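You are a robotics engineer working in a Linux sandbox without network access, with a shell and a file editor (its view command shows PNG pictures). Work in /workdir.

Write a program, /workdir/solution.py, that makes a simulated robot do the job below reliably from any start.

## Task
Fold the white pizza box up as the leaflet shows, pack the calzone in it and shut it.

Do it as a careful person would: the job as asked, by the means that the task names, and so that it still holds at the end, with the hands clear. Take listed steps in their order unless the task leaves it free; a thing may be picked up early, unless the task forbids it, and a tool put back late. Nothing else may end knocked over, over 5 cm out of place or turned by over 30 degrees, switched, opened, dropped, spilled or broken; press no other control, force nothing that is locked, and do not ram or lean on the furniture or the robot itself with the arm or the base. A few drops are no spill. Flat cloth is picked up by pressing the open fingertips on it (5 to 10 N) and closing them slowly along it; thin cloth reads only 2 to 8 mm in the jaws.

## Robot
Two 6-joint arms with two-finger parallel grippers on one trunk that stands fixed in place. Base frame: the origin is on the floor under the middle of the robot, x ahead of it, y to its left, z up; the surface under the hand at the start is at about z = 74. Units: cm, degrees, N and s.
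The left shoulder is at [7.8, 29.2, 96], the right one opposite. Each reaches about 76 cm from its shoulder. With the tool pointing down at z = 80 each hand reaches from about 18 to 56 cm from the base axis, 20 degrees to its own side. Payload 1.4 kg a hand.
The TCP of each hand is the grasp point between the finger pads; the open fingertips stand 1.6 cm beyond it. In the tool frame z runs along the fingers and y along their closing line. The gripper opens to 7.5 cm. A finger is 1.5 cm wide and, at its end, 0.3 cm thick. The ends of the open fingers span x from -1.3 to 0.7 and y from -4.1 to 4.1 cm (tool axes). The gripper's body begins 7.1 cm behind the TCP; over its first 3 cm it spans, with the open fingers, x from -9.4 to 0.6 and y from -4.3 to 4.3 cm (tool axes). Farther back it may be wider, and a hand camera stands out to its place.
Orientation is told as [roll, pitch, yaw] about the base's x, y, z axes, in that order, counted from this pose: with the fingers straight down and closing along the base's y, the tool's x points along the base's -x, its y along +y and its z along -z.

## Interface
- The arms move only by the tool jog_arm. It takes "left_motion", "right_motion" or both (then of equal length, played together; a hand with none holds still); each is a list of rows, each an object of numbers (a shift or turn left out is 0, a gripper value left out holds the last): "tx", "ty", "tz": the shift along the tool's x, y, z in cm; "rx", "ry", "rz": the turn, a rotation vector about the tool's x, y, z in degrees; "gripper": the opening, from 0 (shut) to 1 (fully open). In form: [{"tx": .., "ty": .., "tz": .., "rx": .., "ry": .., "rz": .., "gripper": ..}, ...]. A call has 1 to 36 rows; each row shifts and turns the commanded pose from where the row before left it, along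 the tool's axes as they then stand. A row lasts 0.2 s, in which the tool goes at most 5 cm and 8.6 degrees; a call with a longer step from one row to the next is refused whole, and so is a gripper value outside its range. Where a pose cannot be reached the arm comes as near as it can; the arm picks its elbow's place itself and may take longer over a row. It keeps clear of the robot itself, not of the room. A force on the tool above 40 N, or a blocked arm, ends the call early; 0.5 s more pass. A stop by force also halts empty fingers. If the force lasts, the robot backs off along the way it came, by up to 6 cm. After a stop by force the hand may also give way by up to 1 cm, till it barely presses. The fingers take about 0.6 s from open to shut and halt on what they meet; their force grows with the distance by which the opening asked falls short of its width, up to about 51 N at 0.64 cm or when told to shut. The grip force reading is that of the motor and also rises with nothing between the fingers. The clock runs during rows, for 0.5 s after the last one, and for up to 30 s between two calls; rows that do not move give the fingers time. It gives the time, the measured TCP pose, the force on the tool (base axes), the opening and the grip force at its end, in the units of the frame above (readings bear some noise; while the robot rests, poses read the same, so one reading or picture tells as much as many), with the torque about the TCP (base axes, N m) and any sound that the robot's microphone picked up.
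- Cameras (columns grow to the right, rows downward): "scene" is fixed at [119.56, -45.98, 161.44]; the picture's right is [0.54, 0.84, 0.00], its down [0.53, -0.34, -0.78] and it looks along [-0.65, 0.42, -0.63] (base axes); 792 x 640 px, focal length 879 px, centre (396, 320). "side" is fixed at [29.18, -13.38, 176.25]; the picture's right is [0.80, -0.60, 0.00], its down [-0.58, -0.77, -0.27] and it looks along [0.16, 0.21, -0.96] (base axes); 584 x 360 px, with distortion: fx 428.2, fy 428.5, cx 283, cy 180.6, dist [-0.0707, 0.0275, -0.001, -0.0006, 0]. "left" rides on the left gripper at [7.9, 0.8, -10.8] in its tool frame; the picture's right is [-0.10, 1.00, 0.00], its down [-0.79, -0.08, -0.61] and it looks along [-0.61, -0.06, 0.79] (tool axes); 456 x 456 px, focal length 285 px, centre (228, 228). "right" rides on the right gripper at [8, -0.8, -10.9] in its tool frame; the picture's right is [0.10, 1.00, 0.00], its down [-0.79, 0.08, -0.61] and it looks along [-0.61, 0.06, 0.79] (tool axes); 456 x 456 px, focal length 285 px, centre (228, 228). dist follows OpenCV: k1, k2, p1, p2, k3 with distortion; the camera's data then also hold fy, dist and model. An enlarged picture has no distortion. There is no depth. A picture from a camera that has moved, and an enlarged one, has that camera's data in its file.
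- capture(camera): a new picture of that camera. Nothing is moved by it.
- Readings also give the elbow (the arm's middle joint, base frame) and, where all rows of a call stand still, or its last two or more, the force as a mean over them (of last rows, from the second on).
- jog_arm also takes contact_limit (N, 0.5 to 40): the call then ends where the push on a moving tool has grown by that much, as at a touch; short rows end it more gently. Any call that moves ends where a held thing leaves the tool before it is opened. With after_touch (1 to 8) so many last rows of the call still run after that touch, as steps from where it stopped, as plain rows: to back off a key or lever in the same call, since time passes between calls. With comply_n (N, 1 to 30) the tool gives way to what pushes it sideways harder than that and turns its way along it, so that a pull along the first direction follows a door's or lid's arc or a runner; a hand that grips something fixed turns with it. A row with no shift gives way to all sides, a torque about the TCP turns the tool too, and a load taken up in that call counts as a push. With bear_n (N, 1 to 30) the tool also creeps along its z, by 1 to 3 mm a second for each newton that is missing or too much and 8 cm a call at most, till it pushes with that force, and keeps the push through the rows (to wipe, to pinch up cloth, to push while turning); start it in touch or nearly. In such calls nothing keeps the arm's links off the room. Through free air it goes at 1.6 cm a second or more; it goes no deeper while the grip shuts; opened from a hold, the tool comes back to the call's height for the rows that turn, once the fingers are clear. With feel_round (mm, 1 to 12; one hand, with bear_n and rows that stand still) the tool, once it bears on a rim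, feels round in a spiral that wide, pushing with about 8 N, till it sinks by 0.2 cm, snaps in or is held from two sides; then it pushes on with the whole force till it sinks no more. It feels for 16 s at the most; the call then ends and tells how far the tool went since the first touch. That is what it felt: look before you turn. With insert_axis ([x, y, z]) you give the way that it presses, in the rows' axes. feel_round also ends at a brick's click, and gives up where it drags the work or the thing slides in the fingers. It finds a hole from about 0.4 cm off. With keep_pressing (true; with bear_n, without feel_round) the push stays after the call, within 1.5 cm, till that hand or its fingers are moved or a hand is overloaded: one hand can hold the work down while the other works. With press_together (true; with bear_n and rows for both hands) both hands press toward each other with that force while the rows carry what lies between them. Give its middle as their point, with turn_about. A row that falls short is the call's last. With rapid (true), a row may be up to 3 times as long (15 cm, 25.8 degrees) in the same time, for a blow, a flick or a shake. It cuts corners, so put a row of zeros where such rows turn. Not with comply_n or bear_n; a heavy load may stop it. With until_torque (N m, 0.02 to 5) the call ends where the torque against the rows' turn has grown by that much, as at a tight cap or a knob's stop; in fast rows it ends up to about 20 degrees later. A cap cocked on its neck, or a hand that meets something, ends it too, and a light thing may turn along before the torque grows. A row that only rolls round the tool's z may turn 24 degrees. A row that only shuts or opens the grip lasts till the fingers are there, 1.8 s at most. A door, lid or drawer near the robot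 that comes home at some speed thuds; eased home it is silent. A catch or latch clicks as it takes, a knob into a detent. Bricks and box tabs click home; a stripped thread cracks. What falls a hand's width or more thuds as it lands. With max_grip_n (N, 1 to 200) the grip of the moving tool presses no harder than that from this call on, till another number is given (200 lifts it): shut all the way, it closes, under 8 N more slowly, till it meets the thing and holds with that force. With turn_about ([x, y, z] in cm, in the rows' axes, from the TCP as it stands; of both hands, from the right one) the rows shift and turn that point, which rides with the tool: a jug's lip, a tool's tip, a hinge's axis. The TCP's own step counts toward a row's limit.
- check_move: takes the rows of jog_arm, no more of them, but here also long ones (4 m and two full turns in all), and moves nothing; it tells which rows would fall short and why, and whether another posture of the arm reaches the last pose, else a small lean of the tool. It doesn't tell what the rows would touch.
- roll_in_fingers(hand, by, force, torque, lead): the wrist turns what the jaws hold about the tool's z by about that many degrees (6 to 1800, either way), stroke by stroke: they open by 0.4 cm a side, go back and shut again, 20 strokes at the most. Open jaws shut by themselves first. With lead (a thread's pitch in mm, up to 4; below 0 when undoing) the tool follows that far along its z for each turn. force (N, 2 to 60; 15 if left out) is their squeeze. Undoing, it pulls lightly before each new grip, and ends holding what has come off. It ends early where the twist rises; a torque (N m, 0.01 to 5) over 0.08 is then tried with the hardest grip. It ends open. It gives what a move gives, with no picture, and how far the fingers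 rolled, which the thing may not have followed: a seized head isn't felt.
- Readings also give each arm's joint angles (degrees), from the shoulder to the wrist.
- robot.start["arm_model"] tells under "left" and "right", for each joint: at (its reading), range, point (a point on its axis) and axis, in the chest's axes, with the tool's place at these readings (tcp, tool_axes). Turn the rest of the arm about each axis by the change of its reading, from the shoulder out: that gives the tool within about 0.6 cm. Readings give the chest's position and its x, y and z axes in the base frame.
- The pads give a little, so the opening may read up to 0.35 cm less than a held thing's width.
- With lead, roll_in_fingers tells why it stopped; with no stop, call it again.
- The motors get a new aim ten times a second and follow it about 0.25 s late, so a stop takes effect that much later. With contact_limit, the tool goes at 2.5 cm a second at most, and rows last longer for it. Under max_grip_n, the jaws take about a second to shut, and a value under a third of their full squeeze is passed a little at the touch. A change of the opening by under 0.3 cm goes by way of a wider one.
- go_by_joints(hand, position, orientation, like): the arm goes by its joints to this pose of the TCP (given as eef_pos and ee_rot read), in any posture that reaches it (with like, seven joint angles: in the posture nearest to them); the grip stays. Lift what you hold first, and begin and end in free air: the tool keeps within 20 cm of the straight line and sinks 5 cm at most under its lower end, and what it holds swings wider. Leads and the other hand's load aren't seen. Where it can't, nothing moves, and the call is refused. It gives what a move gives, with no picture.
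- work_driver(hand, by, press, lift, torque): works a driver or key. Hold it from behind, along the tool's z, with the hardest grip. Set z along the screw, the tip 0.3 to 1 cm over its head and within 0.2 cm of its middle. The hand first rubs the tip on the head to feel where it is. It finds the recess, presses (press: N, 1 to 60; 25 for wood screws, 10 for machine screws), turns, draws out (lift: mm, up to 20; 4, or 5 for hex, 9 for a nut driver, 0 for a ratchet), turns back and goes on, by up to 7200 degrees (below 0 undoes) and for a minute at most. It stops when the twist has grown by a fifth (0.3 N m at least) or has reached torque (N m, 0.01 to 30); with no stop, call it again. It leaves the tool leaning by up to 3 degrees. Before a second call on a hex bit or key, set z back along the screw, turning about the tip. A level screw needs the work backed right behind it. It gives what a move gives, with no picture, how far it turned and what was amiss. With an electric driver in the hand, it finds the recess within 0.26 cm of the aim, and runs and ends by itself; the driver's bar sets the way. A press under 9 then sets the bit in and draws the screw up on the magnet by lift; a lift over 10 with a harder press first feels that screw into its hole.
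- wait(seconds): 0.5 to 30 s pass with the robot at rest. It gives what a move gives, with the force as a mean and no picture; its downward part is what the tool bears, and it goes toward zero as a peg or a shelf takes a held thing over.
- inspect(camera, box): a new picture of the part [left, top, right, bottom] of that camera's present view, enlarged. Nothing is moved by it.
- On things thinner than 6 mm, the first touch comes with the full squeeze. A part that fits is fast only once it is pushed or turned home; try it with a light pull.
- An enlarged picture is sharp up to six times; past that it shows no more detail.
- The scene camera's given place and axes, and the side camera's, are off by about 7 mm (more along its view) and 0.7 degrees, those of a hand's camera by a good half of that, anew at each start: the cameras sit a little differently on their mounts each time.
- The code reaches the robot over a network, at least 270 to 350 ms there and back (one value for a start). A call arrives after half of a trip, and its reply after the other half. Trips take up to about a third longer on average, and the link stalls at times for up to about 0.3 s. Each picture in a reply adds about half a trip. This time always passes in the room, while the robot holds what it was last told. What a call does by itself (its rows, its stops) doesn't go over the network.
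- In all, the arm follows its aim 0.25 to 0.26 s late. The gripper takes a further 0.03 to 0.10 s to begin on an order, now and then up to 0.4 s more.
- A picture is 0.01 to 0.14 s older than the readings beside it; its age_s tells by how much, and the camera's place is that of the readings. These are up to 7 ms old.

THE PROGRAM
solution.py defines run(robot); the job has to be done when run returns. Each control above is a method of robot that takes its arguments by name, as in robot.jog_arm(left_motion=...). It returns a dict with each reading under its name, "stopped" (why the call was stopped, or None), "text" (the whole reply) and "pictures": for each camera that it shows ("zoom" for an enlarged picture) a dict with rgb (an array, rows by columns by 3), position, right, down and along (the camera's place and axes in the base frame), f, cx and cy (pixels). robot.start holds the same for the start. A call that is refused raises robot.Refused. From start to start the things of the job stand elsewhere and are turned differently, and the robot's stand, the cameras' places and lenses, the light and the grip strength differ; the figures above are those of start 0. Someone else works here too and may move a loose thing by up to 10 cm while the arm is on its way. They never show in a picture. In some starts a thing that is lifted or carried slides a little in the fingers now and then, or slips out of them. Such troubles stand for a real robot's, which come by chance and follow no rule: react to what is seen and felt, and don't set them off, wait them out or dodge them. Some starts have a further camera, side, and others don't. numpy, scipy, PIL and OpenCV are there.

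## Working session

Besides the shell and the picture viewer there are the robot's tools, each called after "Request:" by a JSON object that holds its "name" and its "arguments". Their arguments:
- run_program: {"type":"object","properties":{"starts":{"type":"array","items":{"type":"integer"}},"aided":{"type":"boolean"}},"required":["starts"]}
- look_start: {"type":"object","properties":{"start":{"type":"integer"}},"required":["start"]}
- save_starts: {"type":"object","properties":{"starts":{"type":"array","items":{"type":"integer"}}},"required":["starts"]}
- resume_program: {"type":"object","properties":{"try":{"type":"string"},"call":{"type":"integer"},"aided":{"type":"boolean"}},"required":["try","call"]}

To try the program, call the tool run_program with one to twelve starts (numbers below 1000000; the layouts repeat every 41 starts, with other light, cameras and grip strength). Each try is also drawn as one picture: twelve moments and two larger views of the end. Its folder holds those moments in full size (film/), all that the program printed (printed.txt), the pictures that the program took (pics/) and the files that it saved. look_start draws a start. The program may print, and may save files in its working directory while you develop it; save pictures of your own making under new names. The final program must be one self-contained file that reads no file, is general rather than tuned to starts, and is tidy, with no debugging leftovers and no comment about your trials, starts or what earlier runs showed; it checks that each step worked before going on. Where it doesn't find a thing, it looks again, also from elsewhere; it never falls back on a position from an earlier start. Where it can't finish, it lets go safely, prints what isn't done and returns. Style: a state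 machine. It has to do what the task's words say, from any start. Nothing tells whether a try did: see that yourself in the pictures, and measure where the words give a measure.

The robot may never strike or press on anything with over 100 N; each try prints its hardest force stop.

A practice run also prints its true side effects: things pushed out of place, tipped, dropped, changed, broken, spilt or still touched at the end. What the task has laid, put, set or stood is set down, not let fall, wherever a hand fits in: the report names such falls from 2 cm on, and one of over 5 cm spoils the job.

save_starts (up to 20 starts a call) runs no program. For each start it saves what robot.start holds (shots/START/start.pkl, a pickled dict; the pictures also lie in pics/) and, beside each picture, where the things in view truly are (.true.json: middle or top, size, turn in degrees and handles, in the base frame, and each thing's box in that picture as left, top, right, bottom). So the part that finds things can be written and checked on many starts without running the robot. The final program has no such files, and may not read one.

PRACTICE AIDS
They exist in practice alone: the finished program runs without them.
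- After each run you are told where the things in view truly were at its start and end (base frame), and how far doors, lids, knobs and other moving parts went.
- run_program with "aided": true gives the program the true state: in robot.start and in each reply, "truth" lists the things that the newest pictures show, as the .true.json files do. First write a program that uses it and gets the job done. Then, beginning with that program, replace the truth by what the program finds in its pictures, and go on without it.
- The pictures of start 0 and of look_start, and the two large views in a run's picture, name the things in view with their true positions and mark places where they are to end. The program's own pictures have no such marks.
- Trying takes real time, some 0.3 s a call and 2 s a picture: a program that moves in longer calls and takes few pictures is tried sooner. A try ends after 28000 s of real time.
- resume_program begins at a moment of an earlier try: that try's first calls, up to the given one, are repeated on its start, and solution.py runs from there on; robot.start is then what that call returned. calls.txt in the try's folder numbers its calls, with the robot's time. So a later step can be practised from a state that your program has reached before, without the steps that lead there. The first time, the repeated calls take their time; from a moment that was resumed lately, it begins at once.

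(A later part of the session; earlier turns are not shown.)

```bash
cd /workdir; cat src/a_base.py src/b_arm.py src/c_box.py src/d_hands.py
```

```text
"""Folds the pizza box as the leaflet shows, packs the calzone in it and shuts it."""
import itertools
from collections import Counter, namedtuple
from contextlib import suppress
from copy import copy
from functools import cached_property, partial

import cv2
import numpy as np
from scipy.sparse import coo_matrix
from scipy.sparse.csgraph import dijkstra
from scipy.spatial.transform import Rotation

TABLE = 74.0
X, Y, Z = np.eye(3)
HANDS = ('left', 'right')
OTHER = {'left': 'right', 'right': 'left'}


class Trouble(Exception):
    """A step could not be carried out as planned."""


# ---------------------------------------------------------------- geometry

def unit(v):
    v = np.asarray(v, float)
    return v / (np.linalg.norm(v, axis=-1, keepdims=True) + 1e-12)


def sin(degrees):
    return np.sin(np.radians(degrees))


def cos(degrees):
    return np.cos(np.radians(degrees))


def bearing(v):
    return np.degrees(np.arctan2(v[..., 1], v[..., 0]))


def level(degrees):
    """The level unit vector with this bearing."""
    return np.stack([cos(degrees), sin(degrees), np.zeros(np.shape(degrees))], -1)


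def wrap(degrees, period=360):
    return (degrees + period / 2) % period - period / 2


def turn(axis, degrees):
    """Rotation matrices about one axis, for one angle or an array of them."""
    x, y, z = unit(axis)
    cross = np.array([[0, -z, y], [z, 0, -x], [-y, x, 0]])
    degrees = np.asarray(degrees, float)[..., None, None]
    return np.eye(3) + sin(degrees) * cross + (1 - cos(degrees)) * (cross @ cross)


def from_vector(degrees):
    return Rotation.from_rotvec(np.radians(degrees)).as_matrix()


def to_vector(matrix):
    return np.degrees(Rotation.from_matrix(matrix).as_rotvec())


def apply(matrix, v):
    return (matrix @ np.asarray(v, float)[..., None])[..., 0]


def inverse(matrix):
    return np.swapaxes(matrix, -1, -2)


def tool(along, closing):
    """Tool axes with the fingers along one direction, closing as nearly as possible along another."""
    z = unit(along)
    x = unit(np.cross(closing, z))
    z = np.broadcast_to(z, x.shape)
    return np.stack([x, np.cross(z, x), z], -1)


# ---------------------------------------------------------------- the arms

JOINTS = [0, 1, 3, 4, 5, 6]
MIDDLE = np.array([0, 0, 0, 0, 90.0, 0])
DOWN = np.diag([-1.0, 1.0, -1.0])
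TIP = 1.6
NO_FORCE = np.zeros(3)
JAWS = 7.5
# Spots on the hand, in tool axes from the middle between the fingertips.
FINGERTIPS, HEEL = np.zeros(3), np.array([-9.2, 0, -8.9])
STIFFNESS = np.array([75, 75, 75, 13, 12, 10.0])
# The robot takes an arm for blocked when a joint is about 10 degrees from where it is told to be.
MOST_STRAIN = 7.5
# Balls (x, y, z, radius) round the hand, in tool axes from the middle between the fingertips.
FINGER = np.array([(-0.2, 0, -0.6, 0.6), (-0.8, 0.2, -2.2, 1.2), (-1.7, 0.5, -4.4, 2.0), (-1.2, 0.8, -7.2, 1.8),
                   (-4.6, 0.8, -7.2, 1.8)])
PALM = np.array([(-1.6, 3.0, -10.3, 2.4), (-1.6, -3.0, -10.3, 2.4), (-7.2, 3.0, -10.3, 2.4), (-7.2, -3.0, -10.3, 2.4),
                 (-4.4, 0, -12.0, 3.6), (-4.4, 0, -17.5, 3.6), (1.5, 0, -14.5, 1.3), (4.8, 0, -14.0, 1.3),
                 (8.6, 0, -13.2, 2.2)])
LINK_RADII = np.array([4.5, 3.8, 4.6, 3.2, 3.2, 3.2, 3.2, 3.6, 4.4, 3.4, 3.4, 3.4, 3.4])
RADII = np.r_[FINGER[:, 3], FINGER[:, 3], PALM[:, 3], LINK_RADII]
FINGER_BALLS = 2 * len(FINGER)


def hand_balls(tip, axes, gap):
    half = np.asarray(gap, float)[..., None, None] / 2 * Y
    finger = FINGER[:, :3] + half
    return tip[..., None, :] + np.concatenate([finger, finger * [1, -1, 1], PALM[:, :3] + 0 * half], -2) @ inverse(axes)


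class Arm:
    """Kinematics of one arm. A pose is the point between the fingertips and the tool's axes."""

    def __init__(self, start, hand):
        self.name, model = hand, start['arm_model'][hand]
        mirror = np.sign(model['axis'][0][2])
        self.signs = np.array([mirror, 1, 1, 1, mirror, mirror])
        at = self.angles(model['at'])
        points = np.array(model['point'])[JOINTS] + start['chest position']
        self.limits = np.sort([self.angles(end) for end in np.transpose(model['range'])], 0).T
        self.foot = points[0] * [1, 1, 0]
        flat = (points - self.foot) @ turn(Z, at[0])
        upper, fore = flat[2] - flat[1], flat[3] - flat[2]
        self.shoulder = flat[1] * [1, 0, 1]
        self.upper, self.fore = np.linalg.norm(upper), np.linalg.norm(fore)
        self.bend = np.degrees(np.arctan2(fore[0], fore[2])) - at[1] - at[2]
        pitch = at[1:4].sum()
        down = np.array([sin(pitch), 0, cos(pitch)])
        self.neck = (flat[4] - flat[3]) @ down
        wrist = points[3] + self.neck * apply(turn(Z, at[0]), down)
        self.hand = np.array(model['tool_axes']) @ (np.add(model['tcp'], start['chest position']) - wrist) + TIP * Z
        self.offsets, self.sag = np.zeros(6), np.zeros(6)

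    def angles(self, reading):
        """Joint readings, counted the same way round on both arms."""
        return MIDDLE + self.signs * (np.array(reading, float)[JOINTS] - MIDDLE)

    def chain(self, q):
        """Points on the six joint axes, the axes, and the pose."""
        q = np.asarray(q, float)
        out, side = level(q[..., 0]), level(q[..., 0] + 90)

        def ray(angle):
            return out * sin(angle)[..., None] + Z * cos(angle)[..., None]

        pitch = q[..., 1:4].sum(-1)
        shoulder = self.foot + out * self.shoulder[0] + Z * self.shoulder[2]
        elbow = shoulder + self.upper * ray(q[..., 1])
        neck = elbow + self.fore * ray(q[..., 1] + q[..., 2] + self.bend)
        wrist = neck + self.neck * ray(pitch)
        axes = turn(Z, q[..., 0]) @ turn(Y, pitch - 180) @ turn(X, 90 - q[..., 4]) @ turn(Z, -q[..., 5]) @ DOWN
        points = np.stack([self.foot + 0 * out, shoulder, elbow, neck, wrist, wrist], -2)
        lines = np.stack([Z + 0 * out, side, side, side, ray(pitch + 90), axes[..., 2]], -2)
        return points, lines, wrist + apply(axes, self.hand), axes

    def pose(self, q):
        return self.chain(q)[2:]

    def solve(self, tip, axes):
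        """Joint angles for poses, and how many degrees they keep from the nearest limit."""
        wrist = tip - apply(axes, self.hand) - self.foot
        q1 = bearing(wrist)
        local = turn(Z, -q1) @ axes @ DOWN
        pitch = 180 + np.degrees(np.arctan2(local[..., 0, 2], local[..., 2, 2]))
        q5 = 90 + np.degrees(np.arcsin(np.clip(local[..., 1, 2], -1, 1)))
        q6 = -np.degrees(np.arctan2(local[..., 1, 0], local[..., 1, 1]))
        out = np.hypot(wrist[..., 0], wrist[..., 1]) - self.shoulder[0] - self.neck * sin(pitch)
        up = wrist[..., 2] - self.shoulder[2] - self.neck * cos(pitch)
        stretch = (out ** 2 + up ** 2 - self.upper ** 2 - self.fore ** 2) / (2 * self.upper * self.fore)
        elbow = np.degrees(np.arccos(np.clip(stretch, -1, 1)))
        q2 = np.degrees(np.arctan2(out, up) - np.arctan2(self.fore * sin(elbow), self.upper + self.fore * cos(elbow)))
        q3 = elbow - self.bend
        q = np.stack(np.broadcast_arrays(q1, q2, q3, pitch - q2 - q3, q5, q6), -1)
        room = np.minimum(q - self.limits[:, 0], self.limits[:, 1] - q).min(-1)
        return q, np.minimum(room, (elbow - 22) / 2 - 100 * np.maximum(stretch - 1, 0))

    def balls(self, q, gap=0.0):
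        """Middles of the balls that enclose the arm; their radii are RADII."""
        points, lines, tip, axes = self.chain(q)
        shoulder, elbow, neck, wrist = (points[..., k, :] for k in range(1, 5))
        fore = unit(neck - elbow)
        crook = neck - self.fore * cos(self.bend) * (
            fore * cos(self.bend) - np.cross(lines[..., 2, :], fore) * sin(self.bend))
        links = [wrist - 6.0 * lines[..., 4, :], (neck + wrist) / 2 - 4.0 * lines[..., 4, :]]
        links += [neck + (crook - neck) * share for share in (0, 0.2, 0.4, 0.6, 0.8, 1.0)]
        links += [elbow + (shoulder - elbow) * share for share in (0, 0.2, 0.4, 0.6, 0.8)]
        return np.concatenate([hand_balls(tip, axes, gap), np.stack(links, -2)], -2)

    def load(self, q):
        """Torque of the arm's own weight on each joint, N m."""
        points, lines, tip, axes = self.chain(q)
        middles = [(points[..., 1, :] + points[..., 2, :]) / 2, (points[..., 2, :] + points[..., 3, :]) / 2,
                   points[..., 4, :], points[..., 4, :], tip + apply(axes, [-4, 0, -12.6])]
        total = 0
        for link, (mass, middle) in enumerate(zip((1.3, 0.9, 0.4, 0.4, 0.75), middles), 1):
            torque = np.sum(lines * np.cross(middle[..., None, :] - points, -0.0981 * mass * Z), -1)
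            total = total + torque * (np.arange(6) <= link)
        return total

    def error(self, q):
        """True joint angles less those that the motors read."""
        return self.offsets + self.sag * self.load(q)

    def levers(self, q, spot=FINGERTIPS):
        """How far a spot on the hand moves for a turn of each joint, cm per radian."""
        points, lines, tip, axes = self.chain(q)
        return np.cross(lines, (tip + apply(axes, spot))[..., None, :] - points)

    def give(self, q):
        """How far a force moves the fingertips, cm per N."""
        levers = self.levers(q)
        return levers.T @ (levers / STIFFNESS[:, None]) / 100

    def strain(self, q, force, spot=FINGERTIPS):
        """By how many degrees the joints give when a spot on the hand presses with this force."""
        return np.degrees(apply(self.levers(q, spot), force) / 100 / STIFFNESS)

    def told(self, q, force=NO_FORCE, spot=FINGERTIPS):
        """The joint angles to ask for, so that the arm truly stands at these and presses with this force."""
        strain = self.strain(q, force, spot)
        strain = strain / np.maximum(np.abs(strain).max(-1, keepdims=True) / MOST_STRAIN, 1)
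        return np.clip(q - self.error(q) + strain, *self.limits.T)

    def shells(self, q, gap, force=NO_FORCE):
        """The arm's balls where they truly are, and where the robot's own guard takes them to be."""
        return np.stack([self.balls(q, gap), self.balls(self.told(q, force), gap)], -3)


def arm_gap(these, those, radii=RADII):
    """The least distance between two arms' shells; leading dimensions broadcast."""
    these, those = (np.float32(shells - [30, 0, 95]) for shells in (these, those))
    squares = (these ** 2).sum(-1)[..., None] + (those ** 2).sum(-1)[..., None, :] - 2 * these @ inverse(those)
    return (np.sqrt(np.abs(squares)) - np.float32(radii[:, None] + radii)).min((-1, -2, -3))


# ---------------------------------------------------------------- the box

CARD = 0.3
SIDES = {'left': -1, 'right': 1}
ENDS = {'front': -1, 'back': 1}
# A panel hangs on its parent at a point, reaches out from it in a direction and has an outline. All are
# given in the flat blank: from the middle of the base, u to the right and v toward the lid.
Panel = namedtuple('Panel', 'parent hinge out outline')
Block = namedtuple('Block', 'middle axes half')


def blank_panels():
    def whole(half):
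        return half + [(-u, v) for u, v in reversed(half)]

    panels = {
        'base': Panel(None, (0, 0), (0, -1), whole([(8.65, -9.15), (8.65, 9.15)])),
        'front wall': Panel('base', (0, -9.15), (0, -1), whole([(8.82, -14.46), (8.82, -9.15)])),
        'wall top': Panel('front wall', (0, -14.46), (0, -1), whole([(8.42, -15.12), (8.42, -14.46)])),
        'inner wall': Panel('wall top', (0, -15.12), (0, -1), whole(
            [(3.0, -20.37), (3.25, -20.7), (6.3, -20.7), (6.55, -20.37), (8.13, -20.37), (8.42, -15.12)])),
        'back wall': Panel('base', (0, 9.15), (0, 1), whole([(8.7, 9.15), (8.7, 14.46)])),
        'lid': Panel('back wall', (0, 14.46), (0, 1), whole([(8.33, 14.46), (8.33, 31.79)])),
        'lid flap': Panel('lid', (0, 31.79), (0, 1), whole([(7.7, 31.85), (6.56, 36.25)]))}
    wing = [(8.2, 15.0), (9.03, 15.15), (10.07, 15.83), (11.03, 16.94), (11.9, 18.4), (12.74, 19.95), (12.74, 29.4),
            (8.2, 31.2)]
    ear = [(9.05, 8.82), (13.83, 8.82), (13.83, 12.8), (12.85, 14.8), (9.05, 14.8)]
    for side, s in SIDES.items():
        panels[f'{side} side'] = Panel('base', (8.65 * s, 0), (s, 0),
                                       [(8.65 * s, -8.9), (13.98 * s, -8.9), (13.98 * s, 8.9), (8.65 * s, 8.9)][::s])
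        panels[f'{side} lid wing'] = Panel('lid', (8.2 * s, 24.5), (s, 0), [(u * s, v) for u, v in wing][::s])
        for end, e in ENDS.items():
            panels[f'{side} {end} ear'] = Panel(f'{side} side', (8.65 * s, 8.82 * e), (0, e),
                                                [(u * s, v * e) for u, v in ear][::s * e])
    return {name: Panel(p.parent, np.r_[p.hinge, 0.0], np.r_[p.out, 0.0], np.array([(u, v, 0) for u, v in p.outline]))
            for name, p in panels.items()}


PANELS = blank_panels()


def width(name):
    """How far a panel reaches from its crease."""
    panel = PANELS[name]
    return ((panel.outline - panel.hinge) @ panel.out).max()


def carried_by(name):
    """A panel and all that hang on it."""
    return [name] + [other for child, p in PANELS.items() if p.parent == name for other in carried_by(child)]


FRONT = carried_by('front wall')


class Box:
    """Where the box lies, and by how many degrees each crease is folded."""

    def __init__(self, middle, yaw, angles=None):
        self.middle, self.yaw = np.array([middle[0], middle[1], TABLE]), float(yaw)
        self.angles = {**dict.fromkeys(PANELS, 0.0), **(angles or {})}
        self.axes = turn(Z, yaw)
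        self.u, self.v = self.axes[:, 0], self.axes[:, 1]
        self.frames = {'base': (self.axes, self.middle + Z * CARD / 2)}

    def folded(self, angles):
        return Box(self.middle, self.yaw, {**self.angles, **angles})

    def rim(self):
        """Points all along the panels' edges."""
        outlines = [self.outline(name) for name in PANELS]
        return np.concatenate([np.linspace(a, b, int(np.linalg.norm(b - a) / 2.5) + 1, endpoint=False)
                               for outline in outlines for a, b in zip(outline, np.roll(outline, 1, 0))])

    def at(self, u, v, height=0.0):
        return self.middle + apply(self.axes, np.stack(np.broadcast_arrays(u, v, height), -1))

    def frame(self, name):
        """The turn and the shift that take a panel's middle plane from the flat blank to the room."""
        if name not in self.frames:
            panel = PANELS[name]
            axes, shift = self.frame(panel.parent)
            fold = turn((panel.out[1], -panel.out[0], 0), self.angles[name])
            self.frames[name] = axes @ fold, shift + axes @ (panel.hinge - fold @ panel.hinge)
        return self.frames[name]

    def crease(self, name):
        """A point on a panel's crease, the way it points when flat, and the way it folds."""
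        axes, shift = self.frame(PANELS[name].parent)
        return shift + axes @ PANELS[name].hinge, axes @ PANELS[name].out, axes[:, 2]

    def outline(self, name):
        axes, shift = self.frame(name)
        return shift + PANELS[name].outline @ axes.T

    def blocks(self, without=()):
        """The panels that stand off the table, as things to keep clear of."""
        blocks = []
        for name, panel in PANELS.items():
            if name not in without and self.outline(name)[:, 2].max() > TABLE + 1.8:
                axes, shift = self.frame(name)
                low, high = panel.outline.min(0), panel.outline.max(0)
                blocks.append(Block(shift + axes @ (low + high) / 2, axes, (high - low + Z * CARD) / 2))
        return blocks


def front_folded(box, wall, bend):
    """The box with its front wall at one angle, and the inner wall bent from that by another."""
    top = np.interp(bend, (0, 60, 120, 180), (0, 8, 35, 80))
    return box.folded({'front wall': wall, 'wall top': top, 'inner wall': bend - top})


# ---------------------------------------------------------------- moving the hands

# The point between the fingertips, the tool's axes, the opening, the force to press with and the spot that presses.
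Pose = namedtuple('Pose', 'tip axes gap force spot', defaults=[FINGERTIPS])
FULL_GRIP = 200
SLIPPED = 'left the tool'


def between(a, b, share):
    axes = a.axes @ from_vector(to_vector(a.axes.T @ b.axes) * share)
    return Pose(a.tip + (b.tip - a.tip) * share, axes, b.gap, a.force + (b.force - a.force) * share, b.spot)


def tcp(tip, axes):
    return tip - TIP * axes[..., 2]


class Hands:
    """Takes the fingertips along paths in the room, allowing for the arms' errors and their give."""

    def __init__(self, robot):
        self.robot, self.reply, self.clicks = robot, robot.start, 0
        self.arms = {hand: Arm(robot.start, hand) for hand in HANDS}
        self.aim, self.goal = {}, {}
        for hand in HANDS:
            self.settle(hand, self.opening(hand))

    def note(self, reply):
        if 'left_joint angles' in reply:
            self.reply = reply
        self.clicks += sum(line.count('click') for line in reply['text'].splitlines() if line.startswith('heard'))
        return reply

    def read(self, hand):
        return self.arms[hand].angles(self.reply[f'{hand}_joint angles'])

    def joints(self, hand):
        return self.read(hand) + self.arms[hand].error(self.read(hand))

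    def pose(self, hand):
        return self.arms[hand].pose(self.joints(hand))

    def opening(self, hand):
        return self.reply[f'{hand}_grip_width']

    def shells(self, hand):
        return self.arms[hand].shells(self.joints(hand), self.opening(hand), self.goal[hand].force)

    def settle(self, hand, gap=None):
        """Take the place where a free hand has come to rest as the one that it is told to be at."""
        self.aim[hand] = self.arms[hand].pose(self.read(hand))
        self.goal[hand] = Pose(*self.pose(hand), self.goal[hand].gap if gap is None else gap, NO_FORCE)

    def wait(self, seconds):
        for part in np.diff(np.r_[np.arange(0, seconds, 30), seconds]):
            self.note(self.robot.wait(seconds=float(max(part, 0.5))))

    def play(self, paths, pace=3.0, **options):
        """Take one hand or both through lists of poses, at up to pace cm a row. Tells why they stopped short."""
        last = {hand: self.goal[hand] for hand in paths}
        steps = {hand: [] for hand in paths}
        for poses in zip(*paths.values()):
            count = max(self.rows_for(last[hand], pose, pace) for hand, pose in zip(paths, poses))
            for hand, pose in zip(paths, poses):
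                steps[hand] += [between(last[hand], pose, k / count) for k in range(1, count + 1)]
                last[hand] = pose
        rows = self.rows(steps)
        self.goal.update(last)
        for first in range(0, len(rows[next(iter(rows))]), 36):
            reply = self.note(self.robot.jog_arm(
                **{f'{hand}_motion': rows[hand][first:first + 36] for hand in rows}, **options))
            trouble = reply['stopped'] or ('out of reach' if 'out of reach' in reply['text'] else None)
            if trouble:
                for hand in paths:
                    self.settle(hand, self.opening(hand))
                return trouble
        return None

    def move(self, hand, path, pace=3.0, **options):
        trouble = self.play({hand: path}, pace, **options)
        if trouble and SLIPPED in trouble:
            trouble = self.play({hand: path[-1:]}, pace, **options)
        if trouble and SLIPPED not in trouble:
            raise Trouble(f'the {hand} hand was stopped: {trouble}')

    def track(self, paths, most=8.0, pace=1.5, free=NO_FORCE, **options):
        """Follow paths against a load, pushing the harder (by up to most N) the more the fingertips lag.

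        Along the direction free the paths' own force is kept. Gives each hand's lag at the end.
        """
        across = np.eye(3) - np.outer(free, free)
        extra, lags = dict.fromkeys(paths, NO_FORCE), {}
        for poses in zip(*paths.values()):
            for _ in range(3):
                trouble = self.play({hand: [pose._replace(force=pose.force + extra[hand])]
                                     for hand, pose in zip(paths, poses)}, pace, **options)
                if trouble and SLIPPED not in trouble:
                    raise Trouble(f'a hand was stopped: {trouble}')
                for hand, pose in zip(paths, poses):
                    lags[hand] = across @ (pose.tip - self.pose(hand)[0])
                    push = extra[hand] + 0.7 * np.linalg.solve(self.arms[hand].give(self.joints(hand)), lags[hand])
                    push = across @ push
                    extra[hand] = push * min(1, most / (np.linalg.norm(push) + 1e-9))
                if max(np.linalg.norm(lag) for lag in lags.values()) < 0.55:
                    break
        return lags

    @staticmethod
    def rows_for(a, b, pace):
        shift = max(np.linalg.norm(b.tip - a.tip), np.linalg.norm(tcp(b.tip, b.axes) - tcp(a.tip, a.axes)))
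        swing = np.linalg.norm(to_vector(a.axes.T @ b.axes))
        return int(max(shift / pace, swing / min(8, 3.5 * pace), np.linalg.norm(b.force - a.force) / 4)) + 1

    def command(self, hand, pose):
        arm = self.arms[hand]
        return Pose(*arm.pose(arm.told(arm.solve(pose.tip, pose.axes)[0], pose.force, pose.spot)), pose.gap, NO_FORCE)

    def rows(self, steps):
        rows = {hand: [] for hand in steps}
        aims = {hand: [self.command(hand, pose) for pose in poses] for hand, poses in steps.items()}
        for poses in zip(*aims.values()):
            begin = {hand: Pose(*self.aim[hand], 0, NO_FORCE) for hand in steps}
            count = max(self.rows_for(begin[hand], pose, 4.8) for hand, pose in zip(steps, poses))
            for hand, pose in zip(steps, poses):
                for k in range(1, count + 1):
                    (tip, axes), new = self.aim[hand], between(begin[hand], pose, k / count)
                    step = np.r_[axes.T @ (tcp(new.tip, new.axes) - tcp(tip, axes)), to_vector(axes.T @ new.axes),
                                 np.clip(pose.gap / JAWS, 0, 1)]
                    rows[hand].append(dict(zip(('tx', 'ty', 'tz', 'rx', 'ry', 'rz', 'gripper'), step.round(4).tolist())))
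                    self.aim[hand] = new.tip, new.axes
        return rows
```

```bash
cd /workdir; cat src/e_plan.py src/f_work.py
```

```text
# ---------------------------------------------------------------- planning

BEAM = Block(np.array([2.3, 0, 82.0]), np.eye(3), np.array([14.3, 43, 3.0]))
MAST = Block(np.array([-1.0, 0, 110.0]), np.eye(3), np.array([5, 5, 25.0]))
COLUMN = 8.5
ARM_ROOM = 1.5
ON_HAND = FINGER_BALLS + len(PALM)
# Ways to do one stroke: tips[way, moment], axes[way, moment], gaps[moment], forces[moment] and cost[way].
Ways = namedtuple('Ways', 'tips axes gaps forces cost')
ASIDE = np.r_[level(np.arange(0, 360, 45)), [Z]]
BULKY = FINGER_BALLS + np.array([4, 5, 8, 9, 10, 11, 13])


class Plan:
    """One of the ways, as one arm would take it."""

    def __init__(self, cost, arm, ways, q, balls):
        self.cost, self.arm, self.hand, self.ways, self.q, self.balls = cost, arm, arm.name, ways, q, balls

    @cached_property
    def path(self):
        return [Pose(*pose) for pose in zip(*self.arm.pose(self.q), self.ways.gaps, self.ways.forces)]

    @cached_property
    def shells(self):
        return self.arm.shells(self.q, self.ways.gaps, self.ways.forces)


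def block_gap(points, blocks):
    """The distance of each point from the nearest block."""
    gap = np.full(points.shape[:-1], 99.0)
    for block in blocks:
        beyond = np.abs((points - block.middle) @ block.axes) - block.half
        gap = np.minimum(gap, np.linalg.norm(np.maximum(beyond, 0), axis=-1) + np.minimum(beyond.max(-1), 0))
    return gap


def trunk_gap(balls):
    return (block_gap(balls, [BEAM, MAST]) - RADII - 1.0)[..., :-2].min(-1)


def clearance(balls, things, card, swept=()):
    """By how much an arm has more room than it needs: from the robot, the table, other things and the card.

    The fingers alone may come near the swept card.
    """
    room = np.minimum(block_gap(balls, card), block_gap(balls, things) - 1.0) - RADII
    room = np.minimum(room, trunk_gap(balls)[..., None])
    body = np.minimum(block_gap(balls, swept), balls[..., 2] - TABLE) - RADII - 0.4
    own = np.linalg.norm(balls[..., :ON_HAND, None, :] - balls[..., None, -7:, :], axis=-1) - RADII[:ON_HAND, None]
    return np.minimum(np.minimum(room.min(-1), body[..., FINGER_BALLS:].min(-1)), own.min((-1, -2)) - 5.5)


def clear_of(ways, cards, spare=0.3):
    """Those of the ways on which the hand stays clear of the card, which is given as blocks for each moment."""
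    axes = np.broadcast_to(ways.axes, ways.tips.shape + (3,))
    balls = hand_balls(ways.tips, axes, ways.gaps)
    room = np.min([(block_gap(balls[:, k], card) - RADII[:ON_HAND]).min(-1) for k, card in enumerate(cards)], 0)
    good = room > spare
    return ways._replace(tips=ways.tips[good], axes=axes[good], cost=(ways.cost + np.maximum(1.3 - room, 0) ** 2)[good])


def leaning(toward, degrees):
    """The fingers' direction when their tips lean from straight down toward a level direction."""
    degrees = np.asarray(degrees, float)[..., None]
    return -Z * cos(degrees) + toward * sin(degrees)


def attitudes(leans, bearings=12, rolls=12):
    """Tool axes that lean by these angles to all sides, rolled all the way round."""
    pointing = [leaning(level(b), lean) for lean in leans for b in np.arange(0, 360, 360 / bearings if lean else 360)]
    return tool(np.array(pointing)[:, None], level(np.arange(0, 360, 360 / rolls))).reshape(-1, 3, 3)


def lean_of(axes):
    return np.degrees(np.arccos(np.clip(-axes[..., 2, 2], -1, 1)))


def bulge(axes, direction):
    """How far the end of the shut fingers stands out from its middle in a direction."""
    x, y, _ = np.moveaxis(np.abs(apply(inverse(axes), direction)), -1, 0)
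    return 0.75 * x + 0.3 * y


def overhang(axes, direction):
    """By how many degrees the flank of the shut fingers that faces this way draws back from their tip."""
    edges = unit([(0, 0.25, -1), (0, -0.25, -1), (-0.84, 0.25, -1), (-0.84, -0.25, -1)])
    return -np.degrees(np.arcsin((apply(inverse(axes), direction) @ edges.T).max(-1)))


def feasible(arm, ways, things, card, swept=(), most=40):
    """The best ways that one arm can take, as plans."""
    q, room = arm.solve(ways.tips, np.broadcast_to(ways.axes, ways.tips.shape + (3,)))
    room = np.where(np.abs(np.diff(q, axis=1)).max((1, 2), initial=0) < 60, room.min(1), -1)
    cost = ways.cost + 0.02 * np.maximum(14 - room, 0) ** 2
    good = np.flatnonzero((room > 3) & np.isfinite(cost))
    good = good[np.argsort(cost[good])][:max(400, most)]
    balls = arm.balls(q[good], ways.gaps)
    clear = clearance(balls, things, card, swept).min(1, initial=9)
    told = arm.balls(arm.told(q[good][clear > 0], ways.forces), ways.gaps)
    clear[clear > 0] = np.minimum(clear[clear > 0], trunk_gap(told).min(1, initial=9) - 0.5)
    hardest = np.linalg.norm(ways.forces, axis=-1).argmax()
    strain = np.abs(arm.strain(q[good, hardest], ways.forces[hardest])).max(-1)
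    cost = cost[good] + 0.4 * np.maximum(1.5 - clear, 0) ** 2 + 0.4 * np.maximum(strain - MOST_STRAIN + 2, 0) ** 2
    return [Plan(cost[k], arm, ways, q[good[k]], balls[k]) for k in np.argsort(cost) if clear[k] > 0][:most]


def crowding(gaps):
    """The cost of two arms coming this near."""
    return np.where(gaps > ARM_ROOM, 0.25 * np.maximum(4.5 - gaps, 0) ** 2, np.inf)


def best_pair(these, those, moments, extra=0.0):
    """The best two plans, one from each list, that keep the arms apart; the second's moments match the first's."""
    best = (np.inf, None, None)
    if not these or not those:
        return best
    a, b = (np.array([plan.balls[:, None, BULKY] for plan in plans]) for plans in (these, those))
    costs = np.add.outer([plan.cost for plan in these], [plan.cost for plan in those]) + extra
    rough = np.min([arm_gap(a[:, None, k], b[:, moments[k]], RADII[BULKY])
                    for k in np.linspace(0, len(moments) - 1, 5).round().astype(int)], 0)
    least = costs + crowding(rough)
    for i, j in zip(*np.unravel_index(np.argsort(least, None)[:150], least.shape)):
        if least[i, j] + 0.3 >= best[0]:
            break
        cost = costs[i, j] + crowding(arm_gap(these[i].shells, those[j].shells[moments]).min())
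        if cost < best[0]:
            best = (cost, these[i], those[j])
    return best


def route(arm, begin, end, gap, things, card, other, margin):
    """Joint angles that lead from one posture to another with this much room to spare, or None."""
    def legs(a, b):
        return a[..., None, :] + (b - a)[..., None, :] * np.linspace(0, 1, 14)[:, None]

    def room(q):
        shells = arm.shells(q, gap)
        balls = shells[..., 0, :, :]
        return np.min([clearance(balls, things, card), trunk_gap(shells[..., 1, :, :]),
                       arm_gap(shells, other) - ARM_ROOM, balls[..., :FINGER_BALLS, 2].min(-1) - TABLE - 1], 0)

    def free(a, b):
        a, b = np.broadcast_arrays(a, b)
        q = legs(a, b)
        tips = arm.pose(q)[0]
        need = margin
        for place, spare in zip(places, spares):
            need = np.minimum(need, spare - 0.3 + margin / 10 * np.linalg.norm(tips - place, axis=-1))
        return (room(q) >= need).all(-1)

    (places, attitude), spares = arm.pose(np.array([begin, end])), room(np.array([begin, end]))
    if spares[1] < -1:
        return None
    if free(begin, end):
        return [end]
    random = np.random.default_rng(0)
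    for spread in (12, 25, 45):
        stops = begin + (end - begin) * random.uniform(-0.1, 1.1, (160, 1)) + random.normal(0, spread, (160, 6))
        stops = np.clip(stops - [0, spread / 2, 0, 0, 0, 0], *(arm.limits + [8, -8]).T)
        stops[:, 2] = np.maximum(stops[:, 2], 25)
        near, inside = arm.solve(places[:, None] + (ASIDE + Z) * spread / 4, attitude[:, None])
        stops = np.r_[stops, near[inside > 4]]
        stops = stops[room(stops) > 3]
        stops = stops[np.argsort(np.linalg.norm(stops - begin, axis=1) + np.linalg.norm(stops - end, axis=1))][:100]
        out, home = free(begin, stops), free(stops, end)
        if (out & home).any():
            return [stops[out & home][0], end]
        for first in stops[out][:10]:
            onward = stops[home][:12][free(first, stops[home][:12])]
            if len(onward):
                return [first, onward[0], end]
    return None


def leaflet_blocks(place):
    """The leaflet's leaning sheet and the prop behind it."""
    axes, foot = turn(Z, place[2]), np.r_[place[:2], TABLE]
    return [Block(foot + axes @ [0, -2.5, 13.2], axes @ turn(X, -27), np.array([21, 0.4, 14.9])),
            Block(foot + axes @ [0, 4.8, 8], axes, np.array([21, 4.9, 8]))]


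def board_blocks(place):
    """The serving board, and the calzone however it lies on it."""
    axes, foot = turn(Z, place[2]), np.r_[place[:2], TABLE]
    return [Block(foot, axes, np.array([10, 6, 1.2])), Block(foot, axes, np.array([6, 5, 4.2]))]


class Roads:
    """The places (x, y, yaw) that the box can be slid to, the effort that each takes, and the ways there."""
    STEP = np.array([3, 3, 6])
    EFFORT = np.array([0.1, 0.1, 0.04])

    def __init__(self, box, things, on_table):
        start, self.angles = numbers_of(box)[:3], box.angles
        first = np.r_[(start[:2] - (18, -30)) // 3, 0].astype(int)
        places = start + (np.moveaxis(np.indices((18, 25, 60)), 0, -1) - first) * self.STEP
        floor = np.moveaxis(np.mgrid[-30:120, -80:90, TABLE:TABLE + 1], 0, -1)[:, :, 0]
        low = np.minimum(block_gap(floor + Z, things) - 2.0, np.linalg.norm(floor[..., :2], axis=-1) - COLUMN - 1.5)
        rooms = np.float32([low, np.minimum(low, block_gap(floor + Z * 6, [BEAM]) - 1.5)])
        rim = (box.rim() - box.middle) @ inverse(turn(Z, places[0, 0, :, 2] - box.yaw))
        x, y = (np.int16(np.round(places[..., k, None] + rim[..., k] - floor[0, 0, k])) for k in (0, 1))
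        middles = places * [1, 1, 0]
        room = np.min([rooms[np.int8(rim[..., 2] > 3), x, y].min(-1), on_table(middles) - 4,
                       on_table(middles + level(places[..., 2] + 90) * 7) - 7], 0)
        free = room > min(room[tuple(first)], -0.5) - 0.3
        self.places, self.room = places[free], room[free]
        numbers = np.where(free, np.cumsum(free).reshape(free.shape) - 1, -1)
        padded, links = np.pad(numbers, ((1, 1), (1, 1), (0, 0)), constant_values=-1), []
        for step in itertools.product((-1, 0, 1), repeat=3):
            ends = np.roll(padded, step, (0, 1, 2))[1:-1, 1:-1][free]
            effort = np.linalg.norm(step * self.STEP * self.EFFORT) * (1 + 1.5 * np.maximum(0.5 - self.room, 0))
            links.append(np.c_[effort, ends, numbers[free]][ends >= 0])
        effort, *ends = np.concatenate(links).T
        graph = coo_matrix((effort, np.int32(ends)), shape=[free.sum()] * 2)
        self.efforts, self.before = dijkstra(graph, indices=numbers[tuple(first)], return_predecessors=True)

    def box(self, k):
        return Box(self.places[k], wrap(self.places[k, 2]), self.angles)

    def apart(self, box):
        """How far each place is from that of a box, as the effort of a straight move."""
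        return np.linalg.norm(wrap(self.places - numbers_of(box)[:3]) * self.EFFORT, axis=1)

    def to(self, goal):
        """The box at each stop on the way to the place nearest to a goal."""
        k, road = np.argmin(self.apart(goal) + 99 * np.isinf(self.efforts)), []
        while k >= 0:
            road, k = [self.box(k)] + road, self.before[k]
        return road


# ---------------------------------------------------------------- working with one hand while the other holds

PIN_FORCE = 16.0
SLIDE_FORCE = 9.0
HOVER = 8.5
EASY = 5.5
PARKING = np.array([(swing, -22, 100, 70, 90, 0) for swing in (0, 20, 40, 60, 80)], float)
# The box before a stroke, the ways to do it, the ways to hold the card down meanwhile, the panels that the
# fingers may touch, the room that those sweep, and the points under which the table has to be.
Stroke = namedtuple('Stroke', 'box ways pins touched swept borne near', defaults=[()])


def pin_ways(spots, costs):
    """Shut fingers come down on one of some spots of the card and press on it."""
    axes = attitudes((0, 20, 40), 8, 6)
    tips = spots[:, None] + Z * bulge(axes, -Z)[:, None]
    tips = tips[:, :, None] + Z * np.array([HOVER, 3, 0, 0])[:, None]
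    cost = np.asarray(costs)[:, None] + (lean_of(axes) / 35) ** 2
    return Ways(tips.reshape(-1, 4, 3), np.tile(axes, (len(spots), 1, 1))[:, None], np.zeros(4),
                -Z * np.array([0, 0, 0, PIN_FORCE])[:, None], cost.ravel())


def carry_ways(road, name):
    """The jaws take a standing wall, set it upright and draw the box along a road by it."""
    heights = np.r_[HOVER - 2.5, 0, 0, [0.4] * (len(road) - 1), 0, 0, HOVER - 2.5][:, None]
    gaps = np.r_[4, 4, [0] * (len(road) + 1), 3, 3]
    places, tilts, flips = np.array(list(itertools.product((0, -3.5, 3.5), range(-40, 41, 10), (1, -1)))).T[..., None]
    stops = [box.folded({name: 92}) for box in road[:1] * 2 + road + road[-1:] * 3]
    axes, shifts = (np.array(part) for part in zip(*(box.frame(name) for box in stops)))
    hinge, out = PANELS[name].hinge, PANELS[name].out
    along = np.cross(out, Z)
    tips = shifts + apply(axes, (hinge + out * 2.6 + along * places)[:, None]) + Z * heights
    axes = axes @ tool(along * sin(tilts) - out * cos(tilts), Z * flips)[:, None]
    return Ways(tips, axes, gaps, np.zeros((len(stops), 3)), ((places / 5) ** 2 + (tilts / 35) ** 2)[:, 0])


class Bench:
    """Both arms at work on the box, among the things that are to stay as they are."""

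    def __init__(self, hands):
        self.hands, self.arms = hands, hands.arms
        self.box = self.leaflet = self.board = self.edge = self.pin = None
        self.whim, self.random = 0.0, np.random.default_rng(0)

    @property
    def things(self):
        return leaflet_blocks(self.leaflet) + board_blocks(self.board)

    def travel(self, hand, end, gap, grip=FULL_GRIP, polite=True):
        """Take a free hand to a posture; the other makes way if it has to and can."""
        hands, arm, other = self.hands, self.arms[hand], OTHER[hand]

        def find(margin):
            return route(arm, hands.joints(hand), end, gap, self.things, self.box.blocks(), hands.shells(other), margin)

        stops = find(3.0)
        if stops is None and polite and not (self.pin and self.pin.hand == other):
            self.park(other, arm.shells(np.linspace(hands.joints(hand), end, 6), gap), False)
            stops = find(3.0)
        stops = stops or find(1.5) or find(0.3)
        if stops is None:
            raise Trouble(f'no clear way for the {hand} arm')
        path, last = [], hands.joints(hand)
        for stop in stops:
            count = int(np.abs(stop - last).max() / 3) + 2
            path += [Pose(*arm.pose(q), gap, NO_FORCE) for q in np.linspace(last, stop, count)[1:]]
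            last = stop
        hands.settle(hand)
        hands.move(hand, thinned(path), 4.5, max_grip_n=grip)
        hands.settle(hand)

    def park(self, hand, shells, polite=True):
        """Draw an arm up and back, well clear of these shells of the other."""
        if self.pin and self.pin.hand == hand:
            self.unpin()
        arm, gap = self.arms[hand], self.hands.goal[hand].gap
        places = PARKING * [1 if hand == 'left' else -1, 1, 1, 1, 1, 1]
        room = np.minimum(arm_gap(arm.shells(places, gap)[:, None], shells).min(1) - 6,
                          clearance(arm.balls(places, gap), self.things, self.box.blocks()))
        place = places[np.argmax(np.minimum(room, 3) - np.abs(places[:, 0]) / 60)]
        if np.abs(self.hands.joints(hand) - place).max() > 8:
            self.travel(hand, place, gap, polite=polite)

    def approach(self, plan):
        self.travel(plan.hand, plan.q[0], plan.path[0].gap)

    def on_table(self, points):
        """How far points lie inside the table's near edge."""
        return points @ self.edge[0] - self.edge[1]

    def choose(self, stroke):
        """The cost of a stroke, the best plan for it, and that for the hand that holds the card down."""
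        best, card = (np.inf, None, None), stroke.box.blocks(stroke.touched)
        borne = self.on_table(stroke.borne).min(-1) > 1
        if not borne.any():
            return best
        whims = self.whim * self.random.random(len(stroke.ways.cost))
        ways = stroke.ways._replace(cost=np.where(borne, stroke.ways.cost + whims, np.inf))
        if stroke.pins:
            tipping = (self.on_table(stroke.pins.tips[:, -1]) < 2) & (stroke.pins.forces[-1, 2] < 0)
            holds = stroke.pins._replace(cost=np.where(tipping, np.inf, stroke.pins.cost))
        for hand in HANDS:
            works = feasible(self.arms[hand], ways, self.things, card, stroke.swept, 30)
            if works and works[0].cost < best[0]:
                choice = (works[0].cost, works[0], None)
                if stroke.pins:
                    pins = feasible(self.arms[OTHER[hand]], holds, self.things, stroke.near or stroke.box.blocks(), most=600)
                    moments = np.arange(len(stroke.pins.gaps) - len(stroke.ways.gaps), len(stroke.pins.gaps))
                    choice = best_pair(works, pins, np.maximum(moments, 3))
                best = min(best, choice, key=lambda choice: choice[0])
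        return best

    def better_place(self, rate):
        """The best place for the box, by rate(box, limit) and the effort to take it there; None if it may stay."""
        best, goal = rate(self.box, np.inf), None
        if best < EASY:
            return None
        roads = Roads(self.box, self.things, self.on_table)
        efforts = roads.efforts + self.whim * self.random.random(len(roads.efforts)) + np.maximum(-roads.room, 0) * 3 + 1
        tried = np.where(roads.efforts > 0, roads.apart(self.box), 0)
        for spacing in (0.75, 0.4):
            for k in np.argsort(efforts):
                if efforts[k] + 1 >= best:
                    break
                if tried[k] >= spacing:
                    tried = np.minimum(tried, roads.apart(roads.box(k)))
                    cost = rate(roads.box(k), best - efforts[k]) + efforts[k]
                    if cost < best:
                        best, goal = cost, roads.box(k)
            if np.isfinite(best):
                return goal
        raise Trouble('there is no place for the box where the arms reach it')

    def rate(self, strokes, box, limit):
        """The cost of the hardest of these strokes on a box, as far as it is under the limit."""
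        worst = 0
        for stroke in strokes:
            worst = max(worst, self.choose(stroke(box))[0])
            if worst >= limit:
                break
        return worst

    def carry_plans(self, road):
        """A plan for one hand to draw the box along a road by a standing wall."""
        plans = []
        for name in ('left side', 'right side', 'front wall'):
            if abs(self.box.angles[name] - 90) < 24:
                ways = carry_ways(road, name)
                ways = ways._replace(cost=ways.cost + self.whim * self.random.random(len(ways.cost)))
                plans += [plan for hand in HANDS for plan in feasible(self.arms[hand], ways, self.things, [])
                          if clears(plan, road[:1] * 2 + road[-1:] * 2, [name, 'wall top', 'inner wall'])]
        return sorted(plans, key=lambda plan: plan.cost)[:1]

    def make_way(self, plan):
        """Park the other arm if it is near the path of this plan."""
        if arm_gap(plan.shells, self.hands.shells(OTHER[plan.hand])).min() < 7:
            self.park(OTHER[plan.hand], plan.shells)

    def slide_plans(self, road):
        """Plans for both hands to press on the card, well apart, and take it along a road."""
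        stops = road[:1] * 3 + road + road[-1:] * 2
        heights = np.r_[HOVER, 3, [0] * (len(road) + 2), HOVER]
        forces = -Z * SLIDE_FORCE * np.r_[0, 0, 0, [1] * len(road), 0, 0][:, None]
        axes = attitudes((0, 20, 40), 8, 6)
        spots = np.array(list(itertools.product((-4.5, 0, 4.5), (-5, 0, 5))) + [
            (u, v) for v, name in ((-12, 'front wall'), (12, 'back wall')) for u in (-4, 4)
            if abs(self.box.angles[name]) < 4])
        tracks = np.stack([box.at(*spots.T, CARD) for box in stops], 1)
        tracks = tracks[self.on_table(tracks).min(1) > 2]
        tips = (tracks + Z * heights[:, None])[:, None] + Z * bulge(axes, -Z)[:, None, None]
        ways = Ways(tips.reshape(-1, len(stops), 3), np.tile(axes, (len(tracks), 1, 1))[:, None], np.zeros(len(stops)),
                    forces, np.tile((lean_of(axes) / 35) ** 2, len(tracks)))
        plans = [[plan for plan in feasible(self.arms[hand], ways, self.things, [], most=150) if clears(plan, stops)]
                 for hand in HANDS]
        if not all(plans):
            return None
        left, right = (np.array([plan.balls[2, 0] for plan in side]) for side in plans)
        apart = np.linalg.norm(left[:, None] - right, axis=-1)
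        cost, *pair = best_pair(*plans, np.arange(len(stops)), np.where(apart > 9, np.maximum(4 - apart / 4, 0) ** 2, np.inf))
        return pair if np.isfinite(cost) else None

    def unpin(self):
        if self.pin:
            pin, self.pin = self.pin, None
            if arm_gap(pin.shells, self.hands.shells(OTHER[pin.hand])).min() < ARM_ROOM:
                self.pin = pin
                self.park(OTHER[pin.hand], pin.shells)
                self.pin = None
            self.hands.play({pin.hand: pin.path[2::-1]})
            self.hands.settle(pin.hand)


def clears(plan, stops, touched=()):
    """Whether an arm that moves with the box from stop to stop is clear of its other panels, at both ends."""
    return all((block_gap(plan.balls[k], stops[k].blocks(touched)) - RADII).min() > 0.2 for k in (1, -2))


def with_drag(path):
    """A path for sliding, with the force that the table's friction takes."""
    return [pose._replace(force=pose.force + unit(pose.tip - last.tip) * 0.5 * SLIDE_FORCE)
            for last, pose in zip(path, path[1:])]


def thinned(path):
    """Every pose of a dense path that a row at full speed would end on."""
    kept = [path[0]]
    for pose, after in zip(path[1:], path[2:]):
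        if Hands.rows_for(kept[-1], after, 4.5) > 1:
            kept.append(pose)
    return kept + path[-1:]
```

```bash
cd /workdir; cat src/j_work.py
```

```text
# ---------------------------------------------------------------- looking and doing

LOOKOUTS = np.array([(swing, -22, 100, 85, 90, 0) for swing in (0, -40, -20, 20)], float)
# The line of sight, in a hand camera's axes, to the part of its picture that the fingers leave free.
FREE_SIGHT = unit([0, -0.36, 1])


def mirrored(q, hand):
    return q * [1 if hand == 'left' else -1, 1, 1, 1, 1, 1]


def shut_jaws(pose, gap=0.0):
    return pose._replace(gap=gap)


class Worker(Bench):
    """The bench with eyes: it finds things, and aims each stroke by what it sees just before."""

    def __init__(self, robot):
        super().__init__(Hands(robot))
        self.eyes = Eyes(self.hands)
        self.contents = []

    def lookout(self, posture):
        """Both arms go to a posture that is high and near their shoulders; gives their pictures from there."""
        paths = {hand: [Pose(*arm.pose(q), JAWS, NO_FORCE) for q in np.linspace(self.hands.joints(hand), mirrored(posture, hand), 9)[1:]]
                 for hand, arm in self.arms.items()}
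        trouble = self.hands.play(paths, 4.5)
        if trouble:
            raise Trouble(f'the arms were stopped: {trouble}')
        for hand in HANDS:
            self.hands.settle(hand)
        return [self.eyes.take(hand) for hand in HANDS]

    def outlooks(self, hand, targets, distances, most=40):
        """Plans for a hand to have one of the targets in the free part of its camera's picture."""
        axes = attitudes((0, 20, 40), 8, 12)
        position, camera = self.eyes.mounted(hand, np.zeros(3), axes)
        tips = np.array([target - position - camera @ FREE_SIGHT * distance for target in targets for distance in distances])
        axes = np.tile(axes, (len(tips), 1, 1))
        tips = tips.reshape(-1, 3)
        high = tips[:, 2] > TABLE + HOVER
        ways = Ways(tips[high, None], axes[high, None], np.zeros(1), np.zeros((1, 3)), self.random.random(high.sum()))
        room = [block._replace(half=block.half + 2) for block in self.things + self.box.blocks()]
        return feasible(self.arms[hand], ways, room, [], most=most)

    def in_sight(self, plan, points):
        """Which of these points the camera has in the free part of its picture at a plan's start."""
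        position, axes = self.eyes.mounted(plan.hand, *plan.path[0][:2])
        local = (points - position) @ axes
        x, y = (local[:, :2] / np.maximum(local[:, 2:], 0.01)).T
        return (np.abs(x) < 0.76) & (y > -0.76) & (y < np.minimum(np.abs(x) - 0.25, 0.3))

    def view_from_elsewhere(self, box, names, views):
        """A hand's picture of some panels, from another side than these views."""
        target = np.concatenate([box.outline(name) for name in names]).mean(0)
        sides = unit(np.array([view.position for view in views if view.camera in HANDS] + [target - Z]) - target)

        def merit(plan):
            position = self.eyes.mounted(plan.hand, *plan.path[0][:2])[0]
            edges = edges_of(box, position, NAMES if 'base' in names else names)
            return (np.sqrt(edges.weights @ self.in_sight(plan, edges.points)) * min(1 - (sides @ unit(position - target)).max(), 0.15)
                    / (1 + np.abs(plan.q[0] - self.hands.joints(plan.hand)).max() / 200))

        plans = [plan for hand in HANDS for plan in self.outlooks(hand, [target], (22, 30), 25)]
        if not plans:
            raise Trouble('no hand can look at the box')
        plan = max(plans, key=merit)
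        self.approach(plan)
        return self.eyes.take(plan.hand, self.screens)

    @property
    def screens(self):
        """What may stand between a camera and the box."""
        return leaflet_blocks(self.leaflet) + self.contents

    def fixed_views(self, box, margin):
        points = box.rim()
        return [self.eyes.take(camera, self.screens, points + unit(points - box.middle) * margin) for camera in self.eyes.fixed]

    def look(self, expected, loose=()):
        """Find the box, which should be as expected but for its loose creases; look from elsewhere until that is sure."""
        self.unpin()
        self.box = expected
        views = [self.eyes.take(hand, self.screens) for hand in HANDS] + self.fixed_views(expected, 3)
        fit = self.eyes.locate(views, expected, loose)
        if 'base' in fit.unsure:
            views = views[:2] + self.fixed_views(expected, 14)
            fit = self.eyes.search(views, expected, loose)
        for _ in range(3):
            if 'base' not in fit.unsure:
                self.box = fit.box
            if not fit.unsure:
                return
            views.append(self.view_from_elsewhere(self.box, fit.unsure, views))
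            fit = self.eyes.search(views, expected, loose) if 'base' in fit.unsure else self.eyes.locate(views, expected, loose, fit.box)
        if 'base' in fit.unsure:
            raise Trouble('the box is not to be seen')
        self.box = fit.box

    def aim(self, plan, ways):
        """With a hand at a plan's start, see that the box is still there; gives the plan's path for the box as it is."""
        def changed(fit):
            change = np.abs(numbers_of(fit.box) - numbers_of(self.box))
            return 'base' in fit.unsure or change.max() > 15 or np.linalg.norm(change[:2]) > 1.5

        views = [self.eyes.take(plan.hand, self.screens)]
        fit = self.eyes.locate(views, self.box, shift=0.4)
        if fit.unsure or changed(fit):
            views += [self.eyes.take(OTHER[plan.hand], self.screens)] + self.fixed_views(self.box, 3)
            fit = self.eyes.locate(views, self.box, shift=0.4)
        if changed(fit):
            raise Trouble('the box is not as it was')
        self.box = fit.box
        view, first = views[0], plan.path[1]
        astray = view.slack[3:] + np.cross(np.radians(view.slack[:3]), first.tip - view.pivot)
        return nearest_path(ways(self.box), first, -astray)

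    def arrange(self, rate):
        """Take the box, if need be, to a place for which rate(box, limit) is low."""
        for _ in range(3):
            goal = self.better_place(rate)
            if not goal:
                return
            for _ in range(5):
                if self.move_box(Roads(self.box, self.things, self.on_table).to(goal)):
                    break
            if rate(self.box, np.inf) < EASY + 2:
                return

    def move_box(self, road):
        """Take the box along a road as far as one hold allows. Tells whether that was all the way."""
        for count in range(min(len(road), 14), 1, -1):
            plans = self.carry_plans(road[:count]) or self.slide_plans(road[:count])
            if plans and max(plan.cost for plan in plans) < 3 + 12 / count:
                (self.slide if len(plans) > 1 else self.carry)(plans)
                self.look(road[count - 1])
                return count == len(road)
        if len(road) > 1:
            raise Trouble('the arms cannot move the box from there')
        return True

    def carry(self, plans):
        plan, = plans
        self.make_way(plan)
        self.approach(plan)
        self.hold_wall(plan.hand, self.aim(plan, self.carried(plan)))

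    def hold_wall(self, hand, path):
        """Grip a standing wall, take it along a path and let go of it."""
        self.hands.move(hand, path[1:2], 2)
        self.hands.move(hand, path[2:3] * 5 + path[3:-2], 1.5, max_grip_n=30)
        self.hands.move(hand, path[-2:-1] * 4 + path[-1:], 2)
        self.hands.settle(hand)

    def carried(self, plan):
        """A plan's ways as they are for a box that lies a little differently."""
        middle = self.box.middle
        return lambda box: plan.ways._replace(tips=plan.ways.tips + box.middle - middle)

    def slide(self, plans):
        hands = self.hands
        self.make_way(plans[0])
        for plan in plans:
            self.approach(plan)
        self.aim(plans[0], self.carried(plans[0]))
        for part, pace in ((slice(1, 2), 3), (slice(2, 4), 1.5), (None, 0), (slice(-2, None), 3)):
            if part is None:
                hands.track({plan.hand: with_drag(plan.path[3:-2]) for plan in plans}, free=Z)
            elif hands.play({plan.hand: plan.path[part] for plan in plans}, pace):
                raise Trouble('sliding the box was stopped')
            if pace == 3:
                for hand in HANDS:
                    hands.settle(hand)

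    def begin(self, stroke, *later):
        """Get ready for stroke(box): the box within reach for it and later ones, one hand holding it if need be.

        Gives the other hand, which is then at the stroke's start, its path, and the path of the one that holds.
        """
        hands, held = self.hands, None
        self.arrange(partial(self.rate, (stroke, *later)))
        _, work, pin = self.choose(stroke(self.box))
        if work is None:
            raise Trouble('the arms do not reach there')
        self.make_way(pin or work)
        if pin:
            self.approach(pin)
            pin.path = held = self.aim(pin, lambda box: stroke(box).pins)
            hands.move(pin.hand, held[1:2])
            hands.settle(pin.hand)
            self.pin = pin
            hands.move(pin.hand, held[2:4], 1.5)
        self.approach(work)
        return work.hand, self.aim(work, lambda box: stroke(box).ways), held

    def come_down(self, hand, path):
        self.hands.move(hand, path[1:2])
        self.hands.settle(hand)

    def break_crease(self, name):
        """Pinch a flat panel's edge up."""
        hands = self.hands
        hand, path, _ = self.begin(partial(pinch, name=name))
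        self.come_down(hand, path)
        hands.move(hand, [path[2], path[3], path[3]], 1.0)
        hands.move(hand, [shut_jaws(pose) for pose in path[3:4] * 5 + path[4:8]], 1.5, max_grip_n=14)
        hands.move(hand, [path[7]._replace(force=path[7].force * 0.3)] * 5 + path[8:], 2.5, max_grip_n=FULL_GRIP)
        hands.settle(hand)
        self.look(self.box.folded({name: 22}), [name])

    def sweep(self, stroke, name, hold, rest):
        """Fold a panel well past where it is to rest, hold it there, and let it spring back."""
        hands = self.hands
        hand, path, _ = self.begin(stroke)
        self.come_down(hand, path)
        hands.move(hand, path[2:5], 1.0)
        hands.track({hand: path[5:]})
        hands.wait(hold)
        back = [pose._replace(force=NO_FORCE, tip=pose.tip - unit(pose.force) * 0.3) for pose in path[:6:-1]]
        hands.move(hand, back + path[:1], 1.8)
        hands.settle(hand)
        self.look(self.box.folded({name: rest}), carried_by(name))

    def let_go(self):
        """Take both hands out of whatever they are in, and up."""
        for hand in sorted(HANDS, key=lambda hand: bool(self.pin and self.pin.hand == hand)):
            gap = self.hands.opening(hand)
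            self.hands.settle(hand, gap + 1.5 if gap > 0.15 else 0)
            here = self.hands.goal[hand]
            rise = TABLE + HOVER + 1.5 - here.tip[2]
            if rise > 2:
                out = here._replace(tip=here.tip - here.axes[:, 2] * min(rise, 3))
                self.hands.play({hand: [here] * 4 + [out, out._replace(tip=np.r_[out.tip[:2], here.tip[2] + rise])]}, 2, max_grip_n=FULL_GRIP)
                self.hands.settle(hand)
        self.pin = None


def nearest_path(ways, pose, shift):
    """Of some ways, the one whose second pose is nearest to this, shifted."""
    axes = np.broadcast_to(ways.axes, ways.tips.shape + (3,))
    k = np.argmin(np.linalg.norm(ways.tips[:, 1] - pose.tip, axis=-1) + 10 * np.linalg.norm(axes[:, 1] - pose.axes, axis=(1, 2)))
    return [Pose(*pose) for pose in zip(ways.tips[k] + shift, axes[k], ways.gaps, ways.forces)]
```

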